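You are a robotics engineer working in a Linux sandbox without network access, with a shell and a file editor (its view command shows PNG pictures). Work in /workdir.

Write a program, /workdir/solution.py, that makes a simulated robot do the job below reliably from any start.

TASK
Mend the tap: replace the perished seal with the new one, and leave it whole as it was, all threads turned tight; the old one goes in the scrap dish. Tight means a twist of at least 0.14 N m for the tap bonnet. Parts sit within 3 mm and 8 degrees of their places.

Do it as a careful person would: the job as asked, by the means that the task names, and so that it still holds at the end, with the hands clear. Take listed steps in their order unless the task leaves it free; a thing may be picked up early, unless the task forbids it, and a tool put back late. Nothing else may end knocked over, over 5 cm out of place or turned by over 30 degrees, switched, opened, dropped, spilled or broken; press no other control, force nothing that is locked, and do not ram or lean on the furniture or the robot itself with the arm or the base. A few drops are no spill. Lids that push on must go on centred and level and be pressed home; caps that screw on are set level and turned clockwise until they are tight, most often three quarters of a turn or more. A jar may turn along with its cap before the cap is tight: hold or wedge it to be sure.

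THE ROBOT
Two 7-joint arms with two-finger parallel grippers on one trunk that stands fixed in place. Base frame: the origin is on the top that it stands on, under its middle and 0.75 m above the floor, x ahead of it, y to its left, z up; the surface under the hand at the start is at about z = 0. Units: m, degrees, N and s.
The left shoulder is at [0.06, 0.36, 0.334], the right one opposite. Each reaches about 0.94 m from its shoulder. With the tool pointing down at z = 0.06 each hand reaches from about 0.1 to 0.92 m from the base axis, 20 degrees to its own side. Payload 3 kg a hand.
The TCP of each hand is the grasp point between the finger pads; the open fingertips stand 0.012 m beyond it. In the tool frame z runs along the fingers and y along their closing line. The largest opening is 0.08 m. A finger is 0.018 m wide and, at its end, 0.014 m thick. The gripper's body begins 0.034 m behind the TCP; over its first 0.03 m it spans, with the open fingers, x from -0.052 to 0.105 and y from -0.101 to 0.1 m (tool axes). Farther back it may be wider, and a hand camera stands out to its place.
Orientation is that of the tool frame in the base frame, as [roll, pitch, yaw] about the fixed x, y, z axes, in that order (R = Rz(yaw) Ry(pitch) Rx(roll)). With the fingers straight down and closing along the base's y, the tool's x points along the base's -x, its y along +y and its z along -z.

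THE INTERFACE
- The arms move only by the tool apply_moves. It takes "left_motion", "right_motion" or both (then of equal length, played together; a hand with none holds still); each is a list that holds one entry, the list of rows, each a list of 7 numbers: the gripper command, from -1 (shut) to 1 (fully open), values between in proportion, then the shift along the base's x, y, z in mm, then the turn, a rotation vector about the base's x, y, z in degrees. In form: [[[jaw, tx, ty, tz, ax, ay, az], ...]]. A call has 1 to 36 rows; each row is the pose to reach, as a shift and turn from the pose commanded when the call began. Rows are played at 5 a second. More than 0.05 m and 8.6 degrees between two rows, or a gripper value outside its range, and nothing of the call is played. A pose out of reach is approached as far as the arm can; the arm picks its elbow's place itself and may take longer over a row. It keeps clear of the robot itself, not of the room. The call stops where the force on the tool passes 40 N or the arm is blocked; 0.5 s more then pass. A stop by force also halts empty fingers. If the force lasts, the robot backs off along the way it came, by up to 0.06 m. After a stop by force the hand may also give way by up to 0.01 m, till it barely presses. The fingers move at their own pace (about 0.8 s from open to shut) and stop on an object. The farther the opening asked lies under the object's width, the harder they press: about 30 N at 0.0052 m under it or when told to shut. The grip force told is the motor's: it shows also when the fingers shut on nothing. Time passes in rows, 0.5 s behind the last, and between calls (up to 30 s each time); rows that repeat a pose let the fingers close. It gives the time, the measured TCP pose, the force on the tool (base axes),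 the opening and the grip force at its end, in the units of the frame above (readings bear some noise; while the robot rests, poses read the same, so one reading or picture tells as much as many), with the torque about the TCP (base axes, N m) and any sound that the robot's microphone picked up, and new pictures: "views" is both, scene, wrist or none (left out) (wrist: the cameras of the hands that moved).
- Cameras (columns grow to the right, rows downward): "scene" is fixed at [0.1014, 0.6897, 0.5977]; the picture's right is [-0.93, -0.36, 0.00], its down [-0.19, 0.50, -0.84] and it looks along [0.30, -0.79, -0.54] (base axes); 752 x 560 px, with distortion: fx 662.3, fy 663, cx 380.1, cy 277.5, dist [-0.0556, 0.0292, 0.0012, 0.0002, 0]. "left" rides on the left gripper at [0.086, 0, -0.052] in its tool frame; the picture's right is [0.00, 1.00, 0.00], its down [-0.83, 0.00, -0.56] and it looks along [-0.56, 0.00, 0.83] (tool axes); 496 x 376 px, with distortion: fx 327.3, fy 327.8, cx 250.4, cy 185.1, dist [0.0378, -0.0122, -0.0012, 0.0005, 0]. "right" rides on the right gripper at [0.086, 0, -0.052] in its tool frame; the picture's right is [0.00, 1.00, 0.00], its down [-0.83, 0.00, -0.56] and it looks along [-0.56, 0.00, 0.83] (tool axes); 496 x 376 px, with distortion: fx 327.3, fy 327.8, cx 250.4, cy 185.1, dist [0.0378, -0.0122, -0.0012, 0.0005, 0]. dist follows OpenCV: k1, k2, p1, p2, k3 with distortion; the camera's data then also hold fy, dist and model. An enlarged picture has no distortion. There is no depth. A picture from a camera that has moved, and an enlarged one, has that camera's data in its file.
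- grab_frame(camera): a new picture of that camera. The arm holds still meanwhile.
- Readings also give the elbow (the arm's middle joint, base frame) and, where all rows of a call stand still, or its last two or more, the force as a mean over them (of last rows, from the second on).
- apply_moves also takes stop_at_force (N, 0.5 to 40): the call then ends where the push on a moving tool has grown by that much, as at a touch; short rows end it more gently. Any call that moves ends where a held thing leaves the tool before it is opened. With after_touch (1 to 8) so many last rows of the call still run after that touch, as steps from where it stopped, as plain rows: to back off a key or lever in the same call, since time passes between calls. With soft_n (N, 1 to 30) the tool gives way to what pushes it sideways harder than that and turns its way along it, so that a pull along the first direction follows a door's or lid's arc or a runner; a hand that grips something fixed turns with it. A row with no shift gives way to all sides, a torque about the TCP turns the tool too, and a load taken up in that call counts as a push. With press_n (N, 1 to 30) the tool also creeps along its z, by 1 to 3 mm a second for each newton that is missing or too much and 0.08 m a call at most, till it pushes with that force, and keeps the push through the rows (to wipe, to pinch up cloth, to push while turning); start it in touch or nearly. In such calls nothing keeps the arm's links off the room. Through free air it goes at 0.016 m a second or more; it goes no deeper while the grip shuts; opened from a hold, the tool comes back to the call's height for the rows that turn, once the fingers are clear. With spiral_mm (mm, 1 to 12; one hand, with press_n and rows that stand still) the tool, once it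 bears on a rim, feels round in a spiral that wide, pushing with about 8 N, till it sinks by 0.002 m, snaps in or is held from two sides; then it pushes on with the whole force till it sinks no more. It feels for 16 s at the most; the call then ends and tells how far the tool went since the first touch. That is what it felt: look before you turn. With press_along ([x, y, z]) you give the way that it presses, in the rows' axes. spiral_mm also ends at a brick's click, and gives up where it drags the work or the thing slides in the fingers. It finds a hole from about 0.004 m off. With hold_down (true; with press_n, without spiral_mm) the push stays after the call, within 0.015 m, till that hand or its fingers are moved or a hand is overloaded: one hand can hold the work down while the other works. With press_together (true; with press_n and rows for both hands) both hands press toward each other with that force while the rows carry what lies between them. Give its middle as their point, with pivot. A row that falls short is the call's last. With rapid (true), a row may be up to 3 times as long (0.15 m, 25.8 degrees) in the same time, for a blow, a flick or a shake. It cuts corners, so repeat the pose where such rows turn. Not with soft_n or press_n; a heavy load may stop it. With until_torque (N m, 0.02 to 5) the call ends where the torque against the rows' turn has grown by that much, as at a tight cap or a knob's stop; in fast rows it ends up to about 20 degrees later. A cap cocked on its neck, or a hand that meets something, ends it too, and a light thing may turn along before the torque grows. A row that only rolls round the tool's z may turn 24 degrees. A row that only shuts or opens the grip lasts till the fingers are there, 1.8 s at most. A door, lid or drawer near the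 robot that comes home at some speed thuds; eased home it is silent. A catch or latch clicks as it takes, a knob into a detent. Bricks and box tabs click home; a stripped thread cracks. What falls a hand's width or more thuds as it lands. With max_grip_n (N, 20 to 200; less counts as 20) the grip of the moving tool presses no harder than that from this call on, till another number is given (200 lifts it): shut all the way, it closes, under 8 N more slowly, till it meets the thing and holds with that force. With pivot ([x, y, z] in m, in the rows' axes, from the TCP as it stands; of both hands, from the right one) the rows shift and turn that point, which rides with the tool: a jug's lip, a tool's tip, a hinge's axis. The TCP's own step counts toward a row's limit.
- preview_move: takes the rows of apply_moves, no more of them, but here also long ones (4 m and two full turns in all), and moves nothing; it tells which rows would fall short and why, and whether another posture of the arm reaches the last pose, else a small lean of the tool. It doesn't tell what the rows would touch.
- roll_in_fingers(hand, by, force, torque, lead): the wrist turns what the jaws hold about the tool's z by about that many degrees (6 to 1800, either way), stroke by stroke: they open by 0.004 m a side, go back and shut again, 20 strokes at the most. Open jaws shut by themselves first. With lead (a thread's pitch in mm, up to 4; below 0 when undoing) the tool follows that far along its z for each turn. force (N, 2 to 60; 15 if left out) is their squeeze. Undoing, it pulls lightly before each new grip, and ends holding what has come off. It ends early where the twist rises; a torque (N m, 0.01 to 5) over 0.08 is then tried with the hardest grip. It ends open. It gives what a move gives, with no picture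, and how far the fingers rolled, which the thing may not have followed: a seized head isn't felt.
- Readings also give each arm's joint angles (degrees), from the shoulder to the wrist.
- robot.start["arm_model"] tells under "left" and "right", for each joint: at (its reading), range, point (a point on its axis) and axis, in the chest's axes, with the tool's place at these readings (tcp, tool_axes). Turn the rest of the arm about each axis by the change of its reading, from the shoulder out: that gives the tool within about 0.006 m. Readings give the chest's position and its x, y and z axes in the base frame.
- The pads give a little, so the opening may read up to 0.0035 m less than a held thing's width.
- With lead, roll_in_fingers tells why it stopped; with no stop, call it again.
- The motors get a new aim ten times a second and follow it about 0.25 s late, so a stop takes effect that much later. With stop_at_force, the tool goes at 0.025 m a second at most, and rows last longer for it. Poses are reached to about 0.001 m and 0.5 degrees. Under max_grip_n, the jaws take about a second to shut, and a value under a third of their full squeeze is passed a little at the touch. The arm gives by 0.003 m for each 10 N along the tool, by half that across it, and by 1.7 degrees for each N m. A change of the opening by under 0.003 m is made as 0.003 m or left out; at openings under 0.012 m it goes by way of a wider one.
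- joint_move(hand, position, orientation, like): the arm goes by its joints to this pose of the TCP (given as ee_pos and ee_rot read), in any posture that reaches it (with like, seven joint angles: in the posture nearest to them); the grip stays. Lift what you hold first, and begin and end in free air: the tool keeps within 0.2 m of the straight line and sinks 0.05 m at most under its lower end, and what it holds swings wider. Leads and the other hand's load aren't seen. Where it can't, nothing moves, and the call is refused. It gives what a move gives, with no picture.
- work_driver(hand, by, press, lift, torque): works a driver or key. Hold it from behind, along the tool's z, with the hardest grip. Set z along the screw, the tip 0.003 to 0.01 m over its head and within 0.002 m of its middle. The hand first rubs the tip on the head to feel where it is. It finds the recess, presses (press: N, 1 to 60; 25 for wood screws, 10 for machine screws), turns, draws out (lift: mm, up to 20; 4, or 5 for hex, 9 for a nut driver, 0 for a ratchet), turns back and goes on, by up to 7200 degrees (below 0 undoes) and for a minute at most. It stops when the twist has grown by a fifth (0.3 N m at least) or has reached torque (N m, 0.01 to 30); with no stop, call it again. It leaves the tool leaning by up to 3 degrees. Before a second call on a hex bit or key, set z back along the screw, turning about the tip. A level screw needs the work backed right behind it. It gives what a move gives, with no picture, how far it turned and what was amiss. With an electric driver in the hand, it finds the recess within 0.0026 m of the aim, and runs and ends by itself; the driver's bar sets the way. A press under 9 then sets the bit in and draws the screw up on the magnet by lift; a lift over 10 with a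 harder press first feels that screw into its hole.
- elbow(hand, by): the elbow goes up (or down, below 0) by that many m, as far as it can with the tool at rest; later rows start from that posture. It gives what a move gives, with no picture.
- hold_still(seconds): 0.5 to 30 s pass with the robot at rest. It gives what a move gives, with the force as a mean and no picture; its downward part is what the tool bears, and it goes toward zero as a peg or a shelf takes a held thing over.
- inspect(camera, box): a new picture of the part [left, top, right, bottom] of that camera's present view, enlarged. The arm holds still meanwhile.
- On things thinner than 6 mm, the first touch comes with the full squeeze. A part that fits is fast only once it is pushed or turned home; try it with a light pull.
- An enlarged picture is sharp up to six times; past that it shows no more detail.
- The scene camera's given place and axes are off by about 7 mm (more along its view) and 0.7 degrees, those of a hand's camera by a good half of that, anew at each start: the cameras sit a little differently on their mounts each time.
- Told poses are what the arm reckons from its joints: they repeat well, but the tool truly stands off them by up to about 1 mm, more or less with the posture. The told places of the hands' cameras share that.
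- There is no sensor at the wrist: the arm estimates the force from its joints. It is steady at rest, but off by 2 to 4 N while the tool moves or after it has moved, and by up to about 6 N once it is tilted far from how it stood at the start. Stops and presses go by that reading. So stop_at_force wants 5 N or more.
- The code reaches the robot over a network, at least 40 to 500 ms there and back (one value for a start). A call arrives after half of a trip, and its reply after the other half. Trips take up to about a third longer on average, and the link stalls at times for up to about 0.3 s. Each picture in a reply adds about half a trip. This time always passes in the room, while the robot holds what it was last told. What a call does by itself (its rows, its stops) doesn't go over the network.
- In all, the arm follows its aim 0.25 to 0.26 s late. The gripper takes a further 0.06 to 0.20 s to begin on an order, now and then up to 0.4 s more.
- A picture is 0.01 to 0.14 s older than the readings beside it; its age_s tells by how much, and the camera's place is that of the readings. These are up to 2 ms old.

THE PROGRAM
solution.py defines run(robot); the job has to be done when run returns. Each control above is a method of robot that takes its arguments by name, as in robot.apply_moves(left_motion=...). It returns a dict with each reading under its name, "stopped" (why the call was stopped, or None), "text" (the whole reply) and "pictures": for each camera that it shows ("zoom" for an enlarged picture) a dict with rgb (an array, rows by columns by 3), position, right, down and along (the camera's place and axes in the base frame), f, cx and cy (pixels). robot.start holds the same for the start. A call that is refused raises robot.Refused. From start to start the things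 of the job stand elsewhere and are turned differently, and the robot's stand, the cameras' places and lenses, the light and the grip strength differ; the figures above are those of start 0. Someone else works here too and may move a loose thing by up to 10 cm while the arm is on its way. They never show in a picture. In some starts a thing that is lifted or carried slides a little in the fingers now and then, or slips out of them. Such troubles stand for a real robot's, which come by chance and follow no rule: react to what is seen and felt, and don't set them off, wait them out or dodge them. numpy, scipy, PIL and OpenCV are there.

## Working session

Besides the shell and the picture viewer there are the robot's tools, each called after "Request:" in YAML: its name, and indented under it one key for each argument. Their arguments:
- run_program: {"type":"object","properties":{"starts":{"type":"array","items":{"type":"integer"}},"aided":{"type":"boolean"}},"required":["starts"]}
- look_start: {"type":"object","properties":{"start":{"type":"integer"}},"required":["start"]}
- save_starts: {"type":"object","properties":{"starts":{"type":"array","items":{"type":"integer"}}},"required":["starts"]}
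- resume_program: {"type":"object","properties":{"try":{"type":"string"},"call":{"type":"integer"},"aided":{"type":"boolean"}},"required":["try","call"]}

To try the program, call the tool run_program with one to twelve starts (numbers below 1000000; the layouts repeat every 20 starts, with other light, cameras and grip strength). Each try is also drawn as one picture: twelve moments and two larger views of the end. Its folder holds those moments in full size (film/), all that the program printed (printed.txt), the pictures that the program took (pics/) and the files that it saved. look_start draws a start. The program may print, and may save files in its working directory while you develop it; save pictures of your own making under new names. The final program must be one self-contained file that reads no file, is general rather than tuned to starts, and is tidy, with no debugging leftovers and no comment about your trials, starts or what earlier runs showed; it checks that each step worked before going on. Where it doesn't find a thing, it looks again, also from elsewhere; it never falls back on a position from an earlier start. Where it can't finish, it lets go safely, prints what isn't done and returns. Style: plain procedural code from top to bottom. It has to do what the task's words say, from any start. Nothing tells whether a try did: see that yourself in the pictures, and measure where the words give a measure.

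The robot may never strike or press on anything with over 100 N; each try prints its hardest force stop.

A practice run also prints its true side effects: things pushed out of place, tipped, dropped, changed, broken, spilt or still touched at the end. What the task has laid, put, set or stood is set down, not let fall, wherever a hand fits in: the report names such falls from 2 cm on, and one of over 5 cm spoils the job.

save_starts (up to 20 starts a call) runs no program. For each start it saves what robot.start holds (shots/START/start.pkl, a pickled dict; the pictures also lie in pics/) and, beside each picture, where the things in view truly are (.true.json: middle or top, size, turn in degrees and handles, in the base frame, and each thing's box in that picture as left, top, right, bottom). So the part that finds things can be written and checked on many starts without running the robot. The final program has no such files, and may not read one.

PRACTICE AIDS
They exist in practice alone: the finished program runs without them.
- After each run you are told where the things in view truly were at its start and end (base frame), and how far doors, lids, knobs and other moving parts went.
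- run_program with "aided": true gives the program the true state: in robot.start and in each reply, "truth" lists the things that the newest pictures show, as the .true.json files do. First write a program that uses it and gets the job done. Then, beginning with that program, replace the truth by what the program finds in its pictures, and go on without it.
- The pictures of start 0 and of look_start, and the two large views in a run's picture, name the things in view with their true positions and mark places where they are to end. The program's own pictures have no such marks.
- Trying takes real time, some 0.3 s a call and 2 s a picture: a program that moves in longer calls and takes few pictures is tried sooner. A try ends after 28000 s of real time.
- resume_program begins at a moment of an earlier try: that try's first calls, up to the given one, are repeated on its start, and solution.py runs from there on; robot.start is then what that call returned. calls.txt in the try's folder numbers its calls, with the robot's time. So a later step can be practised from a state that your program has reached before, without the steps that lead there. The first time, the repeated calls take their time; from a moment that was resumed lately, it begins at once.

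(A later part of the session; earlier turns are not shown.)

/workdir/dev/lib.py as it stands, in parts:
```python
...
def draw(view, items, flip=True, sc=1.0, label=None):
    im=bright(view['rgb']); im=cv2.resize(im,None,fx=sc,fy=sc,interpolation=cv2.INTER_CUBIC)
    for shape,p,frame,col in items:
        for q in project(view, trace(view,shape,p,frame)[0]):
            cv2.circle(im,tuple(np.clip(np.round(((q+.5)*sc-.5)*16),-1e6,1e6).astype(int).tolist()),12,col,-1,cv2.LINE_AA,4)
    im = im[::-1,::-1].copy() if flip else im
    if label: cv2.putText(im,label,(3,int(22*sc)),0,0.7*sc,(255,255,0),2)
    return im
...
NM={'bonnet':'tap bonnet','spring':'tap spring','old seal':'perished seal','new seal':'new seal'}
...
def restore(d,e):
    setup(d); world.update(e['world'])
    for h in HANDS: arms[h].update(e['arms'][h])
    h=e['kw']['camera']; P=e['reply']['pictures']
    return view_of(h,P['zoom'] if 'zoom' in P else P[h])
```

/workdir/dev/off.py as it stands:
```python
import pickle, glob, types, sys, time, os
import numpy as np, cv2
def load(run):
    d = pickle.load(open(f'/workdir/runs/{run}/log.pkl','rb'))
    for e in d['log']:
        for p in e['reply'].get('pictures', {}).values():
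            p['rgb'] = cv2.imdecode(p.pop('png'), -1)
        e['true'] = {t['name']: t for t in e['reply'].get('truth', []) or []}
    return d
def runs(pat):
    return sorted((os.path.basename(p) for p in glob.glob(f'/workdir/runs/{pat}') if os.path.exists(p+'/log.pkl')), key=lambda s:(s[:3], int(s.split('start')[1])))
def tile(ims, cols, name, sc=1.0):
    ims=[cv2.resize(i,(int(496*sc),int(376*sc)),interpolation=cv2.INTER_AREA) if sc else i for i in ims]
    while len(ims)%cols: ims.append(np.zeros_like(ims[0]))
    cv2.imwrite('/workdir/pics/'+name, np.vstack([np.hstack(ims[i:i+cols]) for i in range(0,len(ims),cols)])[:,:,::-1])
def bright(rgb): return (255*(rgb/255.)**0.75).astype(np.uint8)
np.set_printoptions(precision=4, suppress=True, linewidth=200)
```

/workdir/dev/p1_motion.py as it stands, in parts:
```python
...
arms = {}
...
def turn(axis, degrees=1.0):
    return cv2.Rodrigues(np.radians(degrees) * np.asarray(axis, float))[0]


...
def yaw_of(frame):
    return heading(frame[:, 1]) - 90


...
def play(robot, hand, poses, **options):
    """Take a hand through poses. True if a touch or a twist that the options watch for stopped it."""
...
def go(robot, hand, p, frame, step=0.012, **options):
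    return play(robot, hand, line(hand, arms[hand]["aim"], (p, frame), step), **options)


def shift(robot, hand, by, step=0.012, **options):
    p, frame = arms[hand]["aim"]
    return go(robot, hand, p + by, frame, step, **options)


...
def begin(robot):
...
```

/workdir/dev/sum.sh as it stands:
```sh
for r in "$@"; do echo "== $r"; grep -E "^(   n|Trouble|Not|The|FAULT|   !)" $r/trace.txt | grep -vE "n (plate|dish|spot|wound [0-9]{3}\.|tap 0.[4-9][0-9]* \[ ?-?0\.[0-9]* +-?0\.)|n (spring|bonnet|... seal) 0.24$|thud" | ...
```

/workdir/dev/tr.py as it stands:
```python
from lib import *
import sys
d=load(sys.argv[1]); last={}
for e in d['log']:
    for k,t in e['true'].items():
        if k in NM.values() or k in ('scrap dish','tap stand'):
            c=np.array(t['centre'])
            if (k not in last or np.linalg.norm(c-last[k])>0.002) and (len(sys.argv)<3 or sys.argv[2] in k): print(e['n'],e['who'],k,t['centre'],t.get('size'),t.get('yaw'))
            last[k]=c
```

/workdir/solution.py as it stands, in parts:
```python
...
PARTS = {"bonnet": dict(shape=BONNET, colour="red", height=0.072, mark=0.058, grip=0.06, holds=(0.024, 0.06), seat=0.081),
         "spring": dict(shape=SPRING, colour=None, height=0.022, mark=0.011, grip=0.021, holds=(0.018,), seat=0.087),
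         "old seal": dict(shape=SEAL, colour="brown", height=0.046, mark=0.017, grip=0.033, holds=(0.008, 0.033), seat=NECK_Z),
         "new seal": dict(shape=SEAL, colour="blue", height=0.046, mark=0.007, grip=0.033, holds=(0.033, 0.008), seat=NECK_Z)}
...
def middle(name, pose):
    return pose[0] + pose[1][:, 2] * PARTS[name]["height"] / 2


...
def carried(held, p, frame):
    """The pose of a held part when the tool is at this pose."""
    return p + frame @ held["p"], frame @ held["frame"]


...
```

Request:
run_program:
  starts: [2,5,8,13,16,23]
  aided: true

```text
start 2: the program ran to its end; ended at 932 s after 420 calls; force stops 0; side effects: none; picture: runs/033_start2/film.png
truly, at the start (base frame, m): tap stand middle [0.251, -0.014, 0.049], turned -77.0 degrees; new seal middle [0.198, -0.262, 0.028], turned 49.0 degrees; tap bonnet middle [0.243, -0.016, 0.117], turned -77.0 degrees; tap scrap top [0.163, 0.138, 0.009], turned -81.0 degrees; tap leaflet middle [0.525, -0.027, 0.133], turned -92.0 degrees
truly, at the end (base frame, m): tap stand middle [0.23, -0.013, 0.049], turned -67.0 degrees; new seal middle [0.223, -0.015, 0.098], turned 92.0 degrees; tap bonnet middle [0.223, -0.016, 0.117], turned 100.0 degrees; perished seal middle [0.161, 0.138, 0.032], turned -48.0 degrees; tap scrap top [0.163, 0.139, 0.009], turned -81.0 degrees
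FAULT new seal
FAULT bonnet
The tap is mended.
real s 1370 cpu 53

start 5: the program ran to its end; ended at 421 s after 179 calls; force stops 0; side effects: none; picture: runs/033_start5/film.png
truly, at the start (base frame, m): tap stand middle [0.333, -0.021, 0.049], turned -105.0 degrees; new seal middle [0.188, -0.037, 0.023], turned -108.0 degrees; tap bonnet middle [0.325, -0.019, 0.117], turned -105.0 degrees; tap scrap top [0.263, 0.14, 0.009], turned -86.0 degrees; tap leaflet middle [0.577, 0.058, 0.133], turned -91.0 degrees
truly, at the end (base frame, m): tap stand middle [0.328, -0.016, 0.049], turned -91.0 degrees; new seal middle [0.188, -0.037, 0.023], turned -108.0 degrees; tap bonnet middle [0.309, -0.019, 0.126], turned -10.0 degrees; tap scrap top [0.263, 0.14, 0.009], turned -86.0 degrees
Trouble: the tap is not where it was
Trouble: the tap is not where it was
Not done: take the spring out; put the perished seal in the scrap dish; fit the new seal; put the spring back; screw the bonnet on tight
real s 595 cpu 34

start 8: the program ran to its end; ended at 1583 s after 611 calls; force stops 0; side effects: none; picture: runs/033_start8/film.png
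truly, at the start (base frame, m): tap stand middle [0.308, -0.007, 0.049], turned -106.0 degrees; new seal middle [0.231, -0.213, 0.028], turned -160.0 degrees; tap bonnet middle [0.301, -0.005, 0.117], turned -106.0 degrees; tap scrap top [0.294, 0.14, 0.009], turned -92.0 degrees; tap leaflet middle [0.61, -0.038, 0.133], turned -84.0 degrees; tap kit tray middle [0.333, -0.032, 0.007], turned -92.0 degrees
truly, at the end (base frame, m): tap stand middle [0.287, 0.001, 0.049], turned -97.0 degrees; new seal middle [0.264, -0.029, 0.025], turned -171.0 degrees; tap spring middle [0.26, 0.005, 0.024], turned 44.0 degrees; tap bonnet middle [0.415, -0.358, 0.036], turned -8.0 degrees; perished seal middle [0.291, 0.138, 0.032], turned -50.0 degrees; tap scrap top [0.294, 0.14, 0.009], turned -92.0 degrees
FAULT bonnet
Trouble: the fingers are not on the handle
Not done: screw the bonnet on tight
real s 2125 cpu 169

start 13: the program ran to its end; ended at 727 s after 300 calls; force stops 0; side effects: none; picture: runs/033_start13/film.png
truly, at the start (base frame, m): tap stand middle [0.226, 0.008, 0.049], turned -82.0 degrees; new seal middle [0.147, -0.056, 0.028], turned 56.0 degrees; tap bonnet middle [0.218, 0.007, 0.117], turned -82.0 degrees; tap leaflet middle [0.507, 0.05, 0.133], turned -88.0 degrees; tap kit tray middle [0.23, 0.023, 0.007], turned -81.0 degrees
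truly, at the end (base frame, m): tap stand middle [0.218, -0.002, 0.049], turned -42.0 degrees; new seal middle [0.148, -0.056, 0.028], turned 56.0 degrees; tap bonnet middle [0.213, -0.007, 0.123], turned -141.0 degrees; tap scrap top [0.159, 0.184, 0.009], turned -81.0 degrees
FAULT bonnet
Trouble: the bonnet slipped out of the fingers
Not done: take the bonnet off; take the spring out; put the perished seal in the scrap dish; fit the new seal; put the spring back; screw the bonnet on tight
real s 986 cpu 65

start 16: the program ran to its end; ended at 746 s after 303 calls; force stops 0; side effects: none; picture: runs/033_start16/film.png
truly, at the start (base frame, m): tap stand middle [0.343, 0.137, 0.049], turned -88.0 degrees; new seal middle [0.246, 0.22, 0.028], turned 104.0 degrees; tap bonnet middle [0.335, 0.137, 0.117], turned -88.0 degrees; tap scrap top [0.273, 0.307, 0.009], turned -84.0 degrees; tap leaflet middle [0.609, 0.097, 0.133], turned -94.0 degrees; tap kit tray middle [0.335, 0.143, 0.007], turned -84.0 degrees; scrap dish middle [0.273, 0.307, 0.016], turned -84.0 degrees
truly, at the end (base frame, m): tap stand middle [0.333, 0.121, 0.049], turned -75.0 degrees; new seal middle [0.246, 0.22, 0.028], turned 104.0 degrees; tap bonnet middle [0.325, 0.119, 0.123], turned -149.0 degrees; tap scrap top [0.273, 0.307, 0.009], turned -84.0 degrees
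FAULT bonnet
Trouble: the bonnet slipped out of the fingers
Not done: take the bonnet off; take the spring out; put the perished seal in the scrap dish; fit the new seal; put the spring back; screw the bonnet on tight
real s 989 cpu 51

start 23: the program ran to its end; ended at 543 s after 228 calls; force stops 0; side effects: none; picture: runs/033_start23/film.png
truly, at the start (base frame, m): tap stand middle [0.234, 0.003, 0.049], turned -99.0 degrees; new seal middle [0.156, -0.141, 0.028], turned -98.0 degrees; tap bonnet middle [0.227, 0.004, 0.117], turned -99.0 degrees; tap scrap top [0.192, 0.2, 0.009], turned -89.0 degrees; tap leaflet middle [0.523, 0.041, 0.133], turned -89.0 degrees; tap kit tray middle [0.241, 0.031, 0.007], turned -89.0 degrees
truly, at the end (base frame, m): tap stand middle [0.228, -0.01, 0.049], turned -87.0 degrees; new seal middle [0.156, -0.141, 0.028], turned -98.0 degrees; tap bonnet middle [0.212, -0.035, 0.12], turned 25.0 degrees; perished seal middle [0.217, -0.019, 0.099], turned -80.0 degrees; tap scrap top [0.192, 0.2, 0.009], turned -89.0 degrees
Trouble: the tap is not where it was
Trouble: the tap is not where it was
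Not done: take the spring out; put the perished seal in the scrap dish; fit the new seal; put the spring back; screw the bonnet on tight
real s 784 cpu 45
```

```bash
cd /workdir; sed -i 's/|thud"/|thud|n plan|left the tool"/' dev/sum.sh; W=900 sh dev/sum.sh runs/033_start{2,5,8,13,16,23}; grep -A6 -B3 -m1 FAULT runs/033_start{5,13}/trace.txt | sed -E 's/^runs[^ ]*txt.//; s/ j \[.*\]//' | cut -c1-200
```

```text
== runs/033_start2
tap 0.54 [-1.5 2.03]|FAULT bonnet|Trouble: the bonnet slipped out of the fingers|bonnet 0.55|bonnet 0.54|FAULT bonnet|Trouble: the bonnet slipped out of the fingers| ! [left hand out of reach, approached as far as the arm can: row 1]|bonnet 0.56|bonnet 0.55|FAULT bonnet|Trouble: the bonnet slipped out of the fingers|bonnet 0.56|bonnet 0.49|Trouble: the left hand did not get through|bonnet 0.43|bonnet 0.36|FAULT bonnet|Trouble: the bonnet slipped out of the fingers|bonnet 0.4|bonnet 0.33|FAULT bonnet|Trouble: the bonnet slipped out of the fingers|bonnet 0.52|bonnet 0.5|FAULT bonnet|Trouble: the bonnet slipped out of the fingers|bonnet 0.57|bonnet 0.53|FAULT bonnet|hold 0.34 [-5.94 0.17 23.05]|hold 0.34 [-4.13 0.2 3.81]|hold 0.35 [ 0.98 -0.02 -0.56]|hold 0.34 [-2.46 0.02 2.48]|hold 0.34 [-5.25 -0.26 15.9 ]|Trouble: there is no clear place for the bonnet|hold 0.31 [-3.89 0.04 3.01]|set [-0.

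== runs/033_start5
tap 0.54 [1.39 0.42]|FAULT bonnet|Trouble: the bonnet slipped out of the fingers|bonnet 0.53|bonnet 0.52|FAULT bonnet|Trouble: the bonnet slipped out of the fingers|bonnet 0.45|bonnet 0.52|FAULT bonnet|Trouble: the bonnet slipped out of the fingers|bonnet 0.52|bonnet 0.53|FAULT bonnet|Trouble: the bonnet slipped out of the fingers|tap 0.29 [-8.91 3.35]|Trouble: the tap is not where it was|tap 0.26 [-8.76 1.33]|Trouble: the tap is not where it was|tap 0.28 [-7.99 4.18]|Trouble: the tap is not where it was|tap 0.21 [-3.96 -0.42]|Trouble: the tap is not where it was|tap 0.27 [-4.36 7.03]|Trouble: the tap is not where it was|tap 0.28 [-5.7 2.79]|Trouble: the tap is not where it was|tap 0.28 [-6.69 5.62]|Trouble: the tap is not where it was|tap 0.29 [-0.92 1.13]|Trouble: the tap is not where it was|tap 0.29 [-1.48 4.26]|Trouble: the tap is not where it was|tap 0.29 [-7.82 2.91]|Trouble: the t

== runs/033_start8
tap 0.53 [-2.29 -0.04]|FAULT bonnet|Trouble: the bonnet slipped out of the fingers|bonnet 0.5|Trouble: the left hand did not get through|bonnet 0.5|bonnet 0.47|FAULT bonnet|Trouble: the bonnet slipped out of the fingers| ! [left hand out of reach, approached as far as the arm can: row 1]|bonnet 0.35|bonnet 0.29|bonnet 0.32|FAULT bonnet|hold 0.35 [-8.85 -0.15 26.05]|hold 0.35 [-3.23 -0.22 14. ]|hold 0.31 [-0.14 0.02 -1.74]|hold 0.33 [ 2.63 -0.14 -3.88]|hold 0.32 [ 1.74 -0.06 -3.12]|Trouble: there is no clear place for the bonnet|hold 0.33 [ 1.13 0.02 -2.38]|hold 0.33 [ 8.26 0.2 -10.98]|set [-0.29 -0.28 -2.98]|bonnet 0.55|tap 0.51 [ 5.93 -2.02]|seated 0.8|set [0.2 0.1 0.2]|spring 0.62|seated 0.59 1.0 0.58 0.12|FAULT old seal|hold 0.46 [ 0.09 -0.36 18.94]|hold 0.38 [ 0.03 -0.11 0.14]|set [ 0.46 -0.1 1.16]|old seal 0.62|new seal 0.64|FAULT new seal|hold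 0.36 [-0.04 0.07 19.18]|hold 0.34 [-0.

== runs/033_start13
tap 0.54 [9.65 5.06]|FAULT bonnet|Trouble: the bonnet slipped out of the fingers|bonnet 0.48|bonnet 0.57|FAULT bonnet|Trouble: the bonnet slipped out of the fingers|bonnet 0.51|bonnet 0.57|FAULT bonnet|Trouble: the bonnet slipped out of the fingers|bonnet 0.48|bonnet 0.6|Trouble: the fingers are not on the handle|bonnet 0.5|bonnet 0.59|FAULT bonnet|Trouble: the bonnet slipped out of the fingers|bonnet 0.49|bonnet 0.53|FAULT bonnet|Trouble: the bonnet slipped out of the fingers|bonnet 0.47|bonnet 0.45|FAULT bonnet|Trouble: the bonnet slipped out of the fingers|bonnet 0.5|bonnet 0.48|FAULT bonnet|Trouble: the bonnet slipped out of the fingers|bonnet 0.57|bonnet 0.54|FAULT bonnet|Trouble: the bonnet slipped out of the fingers|bonnet 0.5|bonnet 0.47|FAULT bonnet|Trouble: the bonnet slipped out of the fingers|bonnet 0.53|bonnet 0.48|Trouble: the right hand did not get through|bonnet 0.53|bonn

== runs/033_start16
tap 0.54 [2.41 3.27]|FAULT bonnet|Trouble: the bonnet slipped out of the fingers|bonnet 0.51|bonnet 0.58|FAULT bonnet|Trouble: the bonnet slipped out of the fingers|bonnet 0.47|bonnet 0.53|FAULT bonnet|Trouble: the bonnet slipped out of the fingers| ! [right hand out of reach, approached as far as the arm can: row 1]|bonnet 0.45|bonnet 0.59|FAULT bonnet|Trouble: the bonnet slipped out of the fingers|bonnet 0.49|bonnet 0.6|FAULT bonnet|Trouble: the bonnet slipped out of the fingers|bonnet 0.45|bonnet 0.56|FAULT bonnet|Trouble: the bonnet slipped out of the fingers|bonnet 0.46|bonnet 0.58|FAULT bonnet|Trouble: the bonnet slipped out of the fingers|bonnet 0.49|bonnet 0.61|FAULT bonnet|Trouble: the bonnet slipped out of the fingers| ! [right hand out of reach, approached as far as the arm can: row 1]|bonnet 0.49|bonnet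 0.55|FAULT bonnet|Trouble: the bonnet slipped out of the fingers|bonnet 0

== runs/033_start23
tap 0.56 [ 7.06 -0.7 ]|FAULT bonnet|Trouble: the bonnet slipped out of the fingers|bonnet 0.5|bonnet 0.53|Trouble: the right hand did not get through|bonnet 0.51|bonnet 0.54|FAULT bonnet|Trouble: the bonnet slipped out of the fingers|bonnet 0.54|bonnet 0.48|Trouble: the right hand did not get through|bonnet 0.41|bonnet 0.4|FAULT bonnet|Trouble: the bonnet slipped out of the fingers|bonnet 0.29|tap 0.32 [-3.74 0.21]|Trouble: the tap is not where it was|tap 0.25 [-3.61 -0.98]|Trouble: the tap is not where it was|tap 0.33 [-2.5 1.33]|Trouble: the tap is not where it was|tap 0.33 [-0.81 -0.84]|Trouble: the tap is not where it was|tap 0.38 [-0.74 0.18]|seated 0.32|tap 0.38 [-0.1 -0.22]|seated 0.33|Trouble: the fingers met something on their way to the spring|tap 0.38 [0.22 0.22]|seated 0.41|tap 0.39 [-0.11 -0.16]|seated 0.4|Trouble: the fingers met something on their way to the spring|tap 0.3

#47 92s bring/pick/shift/jaws l [0.3249, -0.019, 0.1522] [179.8, 0.0, 99.7] F [0.1, -2.1, -2.0] Tz -0.01 o 0.0305 0.0 
#48 93s bring/pick/shift/shift/go l [0.3245, -0.0189, 0.1727] [179.8, 0.0, 99.7] F [-1.2, 0.4, -1.2] Tz -0.02 o 0.0305 0.1 
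#49 95s bring/pick/shift/jaws l [0.3246, -0.0189, 0.1726] [-179.8, 0.3, 99.7] F [-1.0, -0.2, -0.5] Tz -0.03 o 0.0 24.5 
FAULT bonnet
#50 97s bring/pick/shift/shift/go l [0.3242, -0.0187, 0.2319] [-179.8, 0.3, 99.7] F [-0.3, -0.8, -1.6] Tz -0.07 o 0.0 25.5 
Trouble: the bonnet slipped out of the fingers
#51 98s bring/let_go/release/jaws l [0.3243, -0.0187, 0.2323] [-179.8, 0.3, 99.7] F [-0.3, -0.8, -1.4] Tz -0.05 o 0.016 0.1 
#52 100s bring/let_go/release/shift/shift/go l [0.3246, -0.0185, 0.2775] [-179.8, 0.3, 99.7] F [-0.9, -1.4, -2.3] Tz -0.18 o 0.016 0.1 
#53 105s bring/let_go/park l [0.4004, 0.5605, 0.4203] [-180.0, -0.1, -179.9] F [-1.2, -0.5, 0.0] Tz 0.03 o 0.016 0.0 
#54 108s bring/seek/survey r [0.3803, -0.2997, 0.5304] [-180.0, -30.0, 179.9] F [0.6, -0.7, -1.3] Tz -0.11 o 0.0799 0.1 
--
#47 98s bring/pick/shift/jaws r [0.2184, 0.0069, 0.1517] [179.8, -0.1, -57.3] F [0.5, -1.5, -1.5] Tz 0.08 o 0.0296 0.1 
#48 100s bring/pick/shift/shift/go r [0.2186, 0.0069, 0.1723] [179.8, -0.1, -57.3] F [-0.7, -0.6, -1.3] Tz 0.22 o 0.0296 0.1 
#49 102s bring/pick/shift/jaws r [0.2187, 0.0069, 0.1721] [179.8, -0.1, -57.3] F [-0.7, -0.6, -1.3] Tz 0.21 o 0.0 21.5 
FAULT bonnet
#50 104s bring/pick/shift/shift/go r [0.2182, 0.0074, 0.2317] [179.9, -0.1, -57.3] F [-0.7, -0.5, -1.3] Tz 0.15 o 0.0 21.9 
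Trouble: the bonnet slipped out of the fingers
#51 106s bring/let_go/release/jaws r [0.2182, 0.0072, 0.2318] [179.8, -0.1, -57.3] F [0.1, -0.9, -1.6] Tz 0.12 o 0.016 0.0 
#52 107s bring/let_go/release/shift/shift/go r [0.2185, 0.0075, 0.2773] [179.8, -0.1, -57.3] F [-0.9, -1.7, 0.4] Tz 0.01 o 0.016 0.1 
#53 116s bring/let_go/park r [0.3996, -0.5599, 0.4201] [-180.0, 0.0, -180.0] F [-0.3, -0.9, 0.5] Tz 0.12 o 0.016 0.1 
#54 119s bring/seek/survey r [0.3801, -0.2998, 0.5301] [-179.9, -30.2, -180.0] F [0.0, -2.0, -0.5] Tz 0.17 o 0.08 0.0 
```

```bash
cd /workdir; grep -B9 -A8 -m1 "did not get through" runs/033_start8/trace.txt | sed -E 's/ j \[.*\]//; s/bring\///' | cut -c1-230; cd dev; python tr.py 033_start8 stand | head -5;  python tr.py 033_start13 stand | head; python tr.py 033_start13 bonnet | sed -n 4,12p;  grep -E "^#(6[3-9]|7[0-2]) " -A1 ../runs/033_start13/trace.txt | sed -E 's/ j \[.*\]//; s/bring\///' | cut -c1-200
```

```text
   n bonnet 0.5
   n plan left ('straight', 0) 0.23 0.6 aside
#63 147s pick/travel l [0.3013, -0.0053, 0.1913] [-180.0, 0.1, 97.3] F [-1.1, 0.4, 0.8] Tz -0.27 o 0.0245 0.1 
#64 151s pick/go l [0.3011, -0.0056, 0.1467] [-180.0, 0.1, 97.3] F [-0.2, -0.8, 0.9] Tz -0.08 o 0.0245 0.0 
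#65 154s pick/jaws l [0.3008, -0.0056, 0.1467] [-180.0, 0.1, 97.3] F [-2.0, -0.6, 0.8] Tz -0.08 o 0.0086 28.8 
#66 155s pick/unscrew/holds_fast/shift/shift/go l [0.3008, -0.0056, 0.1467] [-180.0, 0.1, 97.3] F [-1.2, -0.4, 0.1] Tz -0.08 o 0.0086 28.9 STOP
#67 156s pick/unscrew/holds_fast/go l [0.3008, -0.0056, 0.1467] [-180.0, 0.1, 97.3] F [-1.0, -0.6, 0.1] Tz -0.07 o 0.0086 29.3 
#68 159s pick/unscrew/wind/roll l [0.302, -0.0064, 0.1469] [180.0, 0.2, 169.0] F [-0.7, -0.2, 0.9] Tz 0.06 o 0.0 23.3 STOP
   ! ['stopped in row 4 (left hand): the held thing left the tool; the commanded pose is now the measured one']
Trouble: the left hand did not get through
#69 160s let_go/release/jaws l [0.302, -0.0064, 0.1468] [180.0, 0.2, 168.8] F [-1.4, 0.2, 1.0] Tz 0.04 o 0.0158 0.0 
#70 162s let_go/release/shift/shift/go l [0.3016, -0.0063, 0.1919] [180.0, 0.2, 168.8] F [-0.6, -0.4, -0.8] Tz 0.01 o 0.0158 0.1 
#71 168s let_go/park l [0.3996, 0.5607, 0.4195] [180.0, -0.1, 179.8] F [-0.3, 0.5, 1.5] Tz -0.14 o 0.0158 0.0 
#72 171s seek/survey r [0.33, -0.2197, 0.5304] [179.9, -30.0, -180.0] F [-1.3, -0.8, 0.4] Tz -0.05 o 0.0799 0.0 
#73 176s seek/survey l [0.3296, 0.219, 0.5304] [-179.9, -29.9, 179.9] F [-1.2, 0.7, 0.4] Tz 0.04 o 0.0799 0.2 
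#74 seek/survey/wide grab_frame left
#75 seek/survey/wide grab_frame right
   n plate 0.73
1 get_bearings/shift/shift/go tap stand [0.308, -0.007, 0.049] [0.14, 0.115, 0.088] -106.0
68 bring/pick/unscrew/wind/roll tap stand [0.293, -0.005, 0.049] [0.14, 0.115, 0.088] -105.0
86 bring/pick/unscrew/wind/roll tap stand [0.287, 0.0, 0.049] [0.14, 0.115, 0.088] -97.0
1 get_bearings/shift/shift/go tap stand [0.226, 0.008, 0.049] [0.14, 0.115, 0.088] -82.0
222 bring/pick/unscrew/wind/roll tap stand [0.22, 0.011, 0.049] [0.14, 0.115, 0.088] -50.0
275 bring/pick/unscrew/wind/roll tap stand [0.218, -0.002, 0.049] [0.14, 0.115, 0.088] -42.0
66 bring/pick/unscrew/holds_fast/shift/shift/go tap bonnet [0.218, 0.007, 0.127] [0.036, 0.036, 0.072] -55.0
67 bring/pick/shift/jaws tap bonnet [0.218, 0.007, 0.123] [0.036, 0.036, 0.072] -55.0
86 bring/pick/unscrew/holds_fast/shift/shift/go tap bonnet [0.219, 0.007, 0.128] [0.036, 0.036, 0.072] -55.0
87 bring/pick/shift/jaws tap bonnet [0.218, 0.007, 0.123] [0.036, 0.036, 0.072] -55.0
108 bring/pick/unscrew/wind/roll tap bonnet [0.221, 0.008, 0.124] [0.036, 0.036, 0.072] -53.0
111 bring/pick/unscrew/ungrip/jaws tap bonnet [0.218, 0.007, 0.123] [0.036, 0.036, 0.072] -50.0
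130 bring/pick/unscrew/holds_fast/shift/shift/go tap bonnet [0.218, 0.007, 0.128] [0.036, 0.036, 0.072] -50.0
131 bring/pick/shift/jaws tap bonnet [0.219, 0.007, 0.123] [0.036, 0.036, 0.072] -49.0
151 bring/pick/unscrew/holds_fast/shift/shift/go tap bonnet [0.219, 0.008, 0.128] [0.036, 0.036, 0.072] -49.0
#63 139s pick/travel r [0.2188, 0.0071, 0.1924] [-180.0, 0.0, -55.0] F [1.3, -3.2, -0.1] Tz 0.19 o 0.025 0.0 
#64 143s pick/go r [0.2183, 0.0072, 0.1476] [-180.0, 0.0, -55.0] F [0.3, -0.6, 0.6] Tz 0.25 o 0.025 0.2 
#65 145s pick/jaws r [0.2183, 0.0071, 0.1476] [-180.0, 0.0, -55.0] F [0.3, -0.7, 0.7] Tz 0.25 o 0.0086 28.4 
#66 147s pick/unscrew/holds_fast/shift/shift/go r [0.2183, 0.0069, 0.1522] [-180.0, 0.0, -55.0] F [-0.5, -1.7, 0.6] Tz 0.08 o 0.0086 27.9 
#67 148s pick/shift/jaws r [0.2184, 0.0069, 0.1521] [-180.0, 0.0, -55.0] F [-0.5, -1.7, 0.7] Tz 0.08 o 0.0296 0.1 
#68 150s pick/shift/shift/go r [0.2186, 0.007, 0.1721] [-180.0, 0.0, -55.0] F [-0.1, 0.3, 0.1] Tz 0.19 o 0.0296 0.1 
#69 152s pick/shift/jaws r [0.2186, 0.0071, 0.1721] [-180.0, 0.0, -55.0] F [0.0, 0.4, 0.2] Tz 0.19 o 0.0 21.5 
FAULT bonnet
#70 154s pick/shift/shift/go r [0.2182, 0.0068, 0.2322] [-180.0, 0.0, -55.0] F [1.1, -1.2, -0.6] Tz 0.17 o 0.0 22.0 
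Trouble: the bonnet slipped out of the fingers
#71 155s let_go/release/jaws r [0.2182, 0.0069, 0.2324] [-180.0, 0.0, -55.0] F [1.0, -1.2, -0.6] Tz 0.16 o 0.016 0.1 
#72 157s let_go/release/shift/shift/go r [0.218, 0.0067, 0.2775] [-180.0, 0.0, -55.0] F [-0.5, -1.1, -0.8] Tz 0.03 o 0.016 0.1 
#73 165s let_go/park r [0.4001, -0.5606, 0.42] [179.9, 0.0, 180.0] F [0.3, 0.6, 1.3] Tz 0.13 o 0.016 0.1 
```

```bash
cd /workdir; grep -E "^#(10[5-9]|11[0-2]|219|22[0-6]) " -A1 runs/033_start13/trace.txt | grep -v "^--" | sed -E 's/bring\///' | cut -c1-220; grep -B3 -m1 "out of reach" runs/033_start8/trace.txt | cut -c1-220; grep -E "^#6[4-9] " runs/033_start8/trace.txt | sed -E 's/.* j / /' | tr '\n' ' '; cd dev; python - <<'E'
from lib import *
d=load('033_start8')
for e in d['log']:
    if e['n'] in (44,45,46,47,48,64,65,66,67,68,69): print(e['n'],e['who'][-25:],e['true'].get('tap bonnet',{}).get('centre'),e['true'].get('tap bonnet',{}).get('yaw'),e['true'].get('tap bonnet',{}).get('tilt'), np.round(e['kw']['left_motion'][0][-1],1), len(e['kw']['left_motion'][0]))
E
```

```text
#105 248s pick/jaws r [0.2182, 0.0072, 0.1478] [180.0, -0.1, -54.8] F [-1.1, -2.0, 1.0] Tz 0.24 o 0.0086 28.1 j [40, -5, 27, 156, 4, 28, -62] 
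#106 250s pick/unscrew/holds_fast/shift/shift/go r [0.2181, 0.0072, 0.1478] [180.0, -0.1, -54.8] F [-0.2, -1.7, 0.8] Tz 0.25 o 0.0086 28.3 j [40, -5, 27, 156, 4, 28, -62] STOP
#107 250s pick/unscrew/holds_fast/go r [0.2181, 0.0072, 0.1478] [-179.9, -0.1, -54.8] F [0.0, -1.4, 0.7] Tz 0.25 o 0.0086 28.2 j [40, -5, 27, 156, 4, 28, -62] 
#108 252s pick/unscrew/wind/roll r [0.2168, 0.006, 0.149] [179.7, 0.3, 21.9] F [-7.2, -7.1, 3.7] Tz -0.05 o 0.0226 28.4 j [45, -5, 22, 156, 4, 29, -138] 
#109 254s pick/unscrew/holds_fast/shift/shift/go r [0.2173, 0.0067, 0.1483] [179.8, 0.3, 21.9] F [-0.7, -2.6, 0.2] Tz 0.16 o 0.0226 27.5 j [45, -5, 22, 156, 4, 29, -138] STOP
#110 255s pick/unscrew/holds_fast/go r [0.2182, 0.0071, 0.1483] [179.8, 0.4, 21.9] F [-2.0, -3.1, 1.2] Tz 0.04 o 0.0226 28.0 j [45, -5, 22, 156, 4, 29, -138] 
#111 256s pick/unscrew/ungrip/jaws r [0.2185, 0.0073, 0.1484] [180.0, -0.1, 21.9] F [0.7, -1.8, 0.1] Tz 0.06 o 0.0355 0.0 j [45, -5, 22, 156, 4, 28, -138] 
#112 259s pick/unscrew/regrip/roll r [0.2185, 0.0076, 0.1484] [179.9, -0.1, -158.5] F [0.2, -0.9, -0.5] Tz 0.29 o 0.0355 0.1 j [33, -5, 35, 156, 7, 28, 40] 
#113 260s pick/unscrew/regrip/go r [0.2188, 0.0074, 0.1474] [179.9, -0.1, -158.1] F [0.3, -1.4, -0.3] Tz 0.38 o 0.0355 0.1 j [33, -5, 35, 156, 6, 28, 40] 
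#219 525s pick/jaws r [0.2185, 0.0075, 0.1472] [-179.9, -0.1, -48.5] F [0.5, -0.3, 1.4] Tz 0.46 o 0.0086 28.0 j [-10, -21, 84, 154, 39, 35, -92] 
#220 527s pick/unscrew/holds_fast/shift/shift/go r [0.2185, 0.0075, 0.1472] [-179.9, -0.1, -48.5] F [0.6, -0.2, 1.5] Tz 0.46 o 0.0086 28.1 j [-10, -21, 83, 154, 39, 35, -92] STOP
#221 528s pick/unscrew/holds_fast/go r [0.2185, 0.0075, 0.1472] [-179.9, -0.1, -48.5] F [0.3, -0.2, 1.4] Tz 0.47 o 0.0086 27.9 j [-10, -21, 83, 154, 39, 35, -92] 
#222 529s pick/unscrew/wind/roll r [0.219, 0.0076, 0.1473] [-180.0, -0.3, 20.7] F [5.1, 1.8, 0.5] Tz -0.27 o 0.0183 28.1 j [-1, -11, 71, 156, 21, 30, -149] 
#223 531s pick/unscrew/holds_fast/shift/shift/go r [0.218, 0.008, 0.153] [179.8, 0.1, 21.8] F [0.1, 0.0, -1.0] Tz 0.06 o 0.0086 28.3 j [1, -12, 69, 155, 22, 32, -151] 
#224 532s pick/shift/jaws r [0.218, 0.0081, 0.1529] [179.8, 0.1, 21.8] F [0.1, 0.1, -0.9] Tz 0.04 o 0.0296 0.1 j [1, -12, 69, 155, 22, 32, -151] 
#225 534s pick/shift/shift/go r [0.2182, 0.0077, 0.173] [179.8, 0.1, 21.8] F [-0.2, -1.3, -1.4] Tz -0.11 o 0.0296 0.1 j [7, -17, 64, 154, 26, 36, -154] 
#226 536s pick/shift/jaws r [0.2182, 0.0078, 0.1729] [179.8, 0.1, 21.8] F [-0.2, -1.3, -1.3] Tz -0.11 o 0.0 21.9 j [6, -17, 64, 154, 26, 36, -154] 
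FAULT bonnet
#93 221s bring/let_go/release/shift/shift/go l [0.2853, -0.0028, 0.277] [179.9, 0.0, 166.6] F [-1.7, 1.3, 0.7] Tz -0.17 o 0.0158 0.0 j [32, -18, 26, 145, 10, 52, 37] 
#94 226s bring/let_go/park l [0.3994, 0.56, 0.4199] [-180.0, 0.3, 180.0] F [-1.3, -0.3, 0.3] Tz -0.03 o 0.0158 0.1 j [4, -35, -28, 135, -16, 77, -16] 
#95 227s bring/let_go/park l [0.4004, 0.56, 0.4198] [-180.0, 0.3, 180.0] F [-1.3, 0.0, 0.2] Tz 0.06 o 0.0158 0.0 j [-2, -33, -23, 135, -12, 76, -19] 
   ! ['left hand out of reach, approached as far as the arm can: row 1']
 [21, 2, 35, 149, -2, 29, -25]   [21, 2, 36, 149, -2, 29, -25]   [21, 2, 36, 149, -2, 29, -25] STOP  [21, 2, 36, 149, -2, 29, -25]   [23, 2, 33, 149, -2, 29, 47] STOP  [23, 2, 33, 149, -2, 29, 47]  44 /pick/unscrew/regrip/jaws [0.301, -0.005, 0.123] 169.0 0 [-1.  0.  0.  0.  0.  0.  0.] 5
45 ng/pick/unscrew/wind/roll [0.301, -0.005, 0.123] -82.0 0 [ -1.    0.    0.    0.6   0.   -0.  109.1] 6
46 holds_fast/shift/shift/go [0.301, -0.005, 0.128] -82.0 0 [-1.  0.  0.  5.  0.  0.  0.] 5
47 bring/pick/shift/jaws [0.301, -0.005, 0.123] -82.0 0 [-0.2  0.   0.   0.   0.   0.   0. ] 2
48 bring/pick/shift/shift/go [0.301, -0.005, 0.123] -82.0 0 [-0.2  0.   0.  20.  -0.   0.  -0. ] 3
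64 bring/pick/go [0.301, -0.005, 0.123] -82.0 0 [ -0.4  -0.2   0.  -45.    0.    0.   -0. ] 15
65 bring/pick/jaws [0.301, -0.005, 0.123] -82.0 0 [-1.  0.  0.  0.  0.  0.  0.] 5
66 holds_fast/shift/shift/go [0.301, -0.005, 0.123] -83.0 0 [-1.  0.  0.  5.  0. -0. -0.] 5
67 ick/unscrew/holds_fast/go [0.301, -0.005, 0.123] -83.0 0 [-1.   0.   0.  -0.3  0.  -0.  -0. ] 1
68 ng/pick/unscrew/wind/roll [0.285, -0.003, 0.123] -80.0 0 [-1.   0.   0.   0.4  0.  -0.  71.1] 4
69 bring/let_go/release/jaws [0.285, -0.003, 0.123] -80.0 0 [-0.6  0.   0.   0.   0.   0.   0. ] 2
```

```bash
cd /workdir/dev; export OMP_NUM_THREADS=1 OPENBLAS_NUM_THREADS=1; cat > t26.py <<'E'
from lib import *
import sys
def holds(pat):
    for r in runs(pat):
        d=load(r); T={}
        for e in d['log']:
            T.update(e['true'])
            if ('has_slid' in e['who'] or 'check_hold' in e['who']) and e['reply'].get('pictures'):
                v=restore(d,e); h=e['kw']['camera']; held=arms[h]['held']; t=T[NM[held['name']]]
                pose=carried(held,arms[h]['p'],arms[h]['frame'])
                yield r,e['n'],v,h,held,pose,(np.array(t['centre'])-middle(held['name'],pose))@arms[h]['frame'],t['tilt']
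if __name__=='__main__':
    ims=[]
    for r,n,v,h,held,pose,off,tilt in holds(sys.argv[1]):
        ims.append(draw(v,[(PARTS[held['name']]['shape'],*pose,(255,0,255))],label=f"{r[9:]} {n} {np.round(off*1000).astype(int)} t{tilt}"))
    print(len(ims)); tile(ims[::int(sys.argv[2])][:15],5,'show.png',0.66)
E
python t26.py "033_*" 3
cat p1_motion.py > ../solution.py; cat >> ../solution.py <<'E'

def run(robot):
    begin(robot); h='left'; arm=arms[h]; arm['gap']=0
    def say(t):
        r=robot.hold_still(seconds=0.5); T={t['name']:t for t in robot.grab_frame(camera='left')['truth']}
        print(t, arm['p'], round(yaw_of(arm['frame'])), arm['force'], arm['torque'][2], arm['opening'], [(T[k]['centre'],T[k]['yaw']) for k in ('tap bonnet','tap stand')])
    def roll(by,pace=10,**o):
        p,f=arm['aim']; print('roll',by,play(robot,h,[(p+0.002*a/360*Z,turn(Z,a)@f) for a in np.linspace(0,by,int(abs(by)/pace)+2)[1:]],**o)); say('  ')
    def pull():
        pose=arm['aim']; fast=shift(robot,h,0.005*Z,0.0015,stop_at_force=7); print('fast',fast)
        if fast: go(robot,h,*pose)
        return fast
    say('start')
    roll(20,2,until_torque=0.12)
    if not pull(): return
    for by in (30,60,100):
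        roll(-by); roll(by+15,3,until_torque=0.12)
        if not pull(): return
E
```

```text
54
```

View /workdir/pics/show.png

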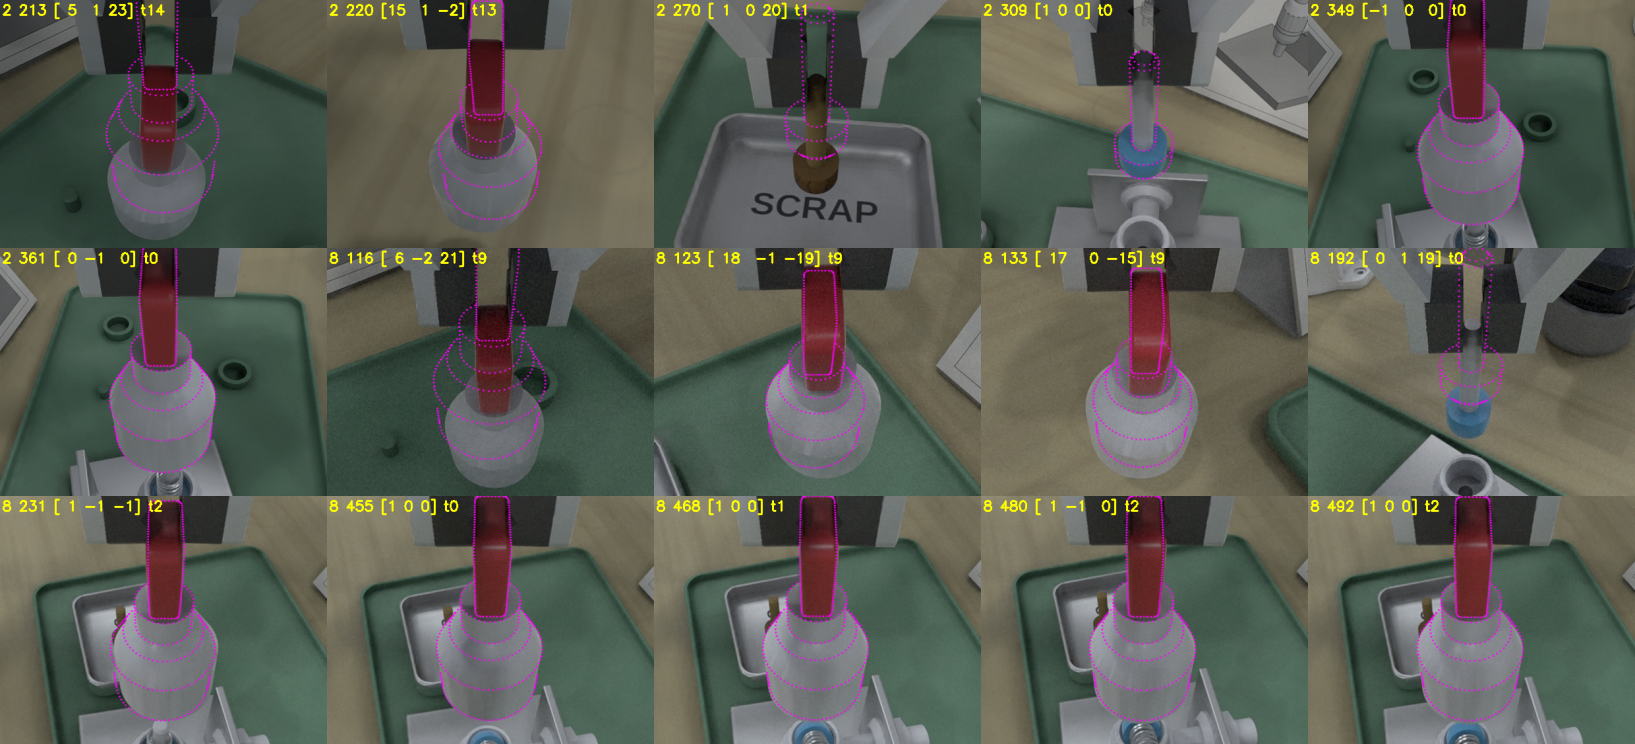

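Request:
resume_program:
  try: "033_start8"
  call: 67
  aided: true

```text
start 8: the program ran to its end; ended at 177 s after 14 calls; force stops 0; side effects: tap bonnet is still touched; picture: runs/034_start8/film.png
truly, at the start (base frame, m): tap stand middle [0.308, -0.007, 0.049], turned -106.0 degrees; new seal middle [0.231, -0.213, 0.028], turned -160.0 degrees; tap bonnet middle [0.301, -0.005, 0.117], turned -106.0 degrees; tap scrap top [0.294, 0.14, 0.009], turned -92.0 degrees; tap leaflet middle [0.61, -0.038, 0.133], turned -84.0 degrees; tap kit tray middle [0.333, -0.032, 0.007], turned -92.0 degrees
truly, at the end (base frame, m): tap stand middle [0.308, -0.007, 0.049], turned -106.0 degrees; new seal middle [0.231, -0.214, 0.028], turned -160.0 degrees; tap bonnet middle [0.301, -0.005, 0.128], turned -74.0 degrees; tap scrap top [0.294, 0.14, 0.009], turned -92.0 degrees; tap kit tray middle [0.333, -0.032, 0.007], turned -92.0 degrees; scrap dish middle [0.294, 0.14, 0.016], turned -92.0 degrees; tap leaflet middle [0.61, -0.038, 0.133], turned -84.0 degrees
start [ 0.3009 -0.0057  0.1469] -83 [-1.  -0.6  0.1] -0.07 0.0086 [([0.301, -0.005, 0.123], -83.0), ([0.308, -0.007, 0.049], -106.0)]
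roll 20 True
   [ 0.3009 -0.0057  0.1469] -80 [-0.4  0.3  1.4] -0.03 0.0086 [([0.301, -0.005, 0.123], -81.0), ([0.308, -0.007, 0.049], -106.0)]
fast True
roll -30 False
   [ 0.3006 -0.0057  0.1468] -110 [-1.1  1.2  1.5] 0.03 0.0086 [([0.301, -0.005, 0.123], -111.0), ([0.308, -0.007, 0.049], -106.0)]
roll 45 True
   [ 0.301  -0.0055  0.1469] -74 [-1.   0.3  1.6] 0.0 0.0086 [([0.301, -0.005, 0.123], -74.0), ([0.308, -0.007, 0.049], -106.0)]
fast False
```

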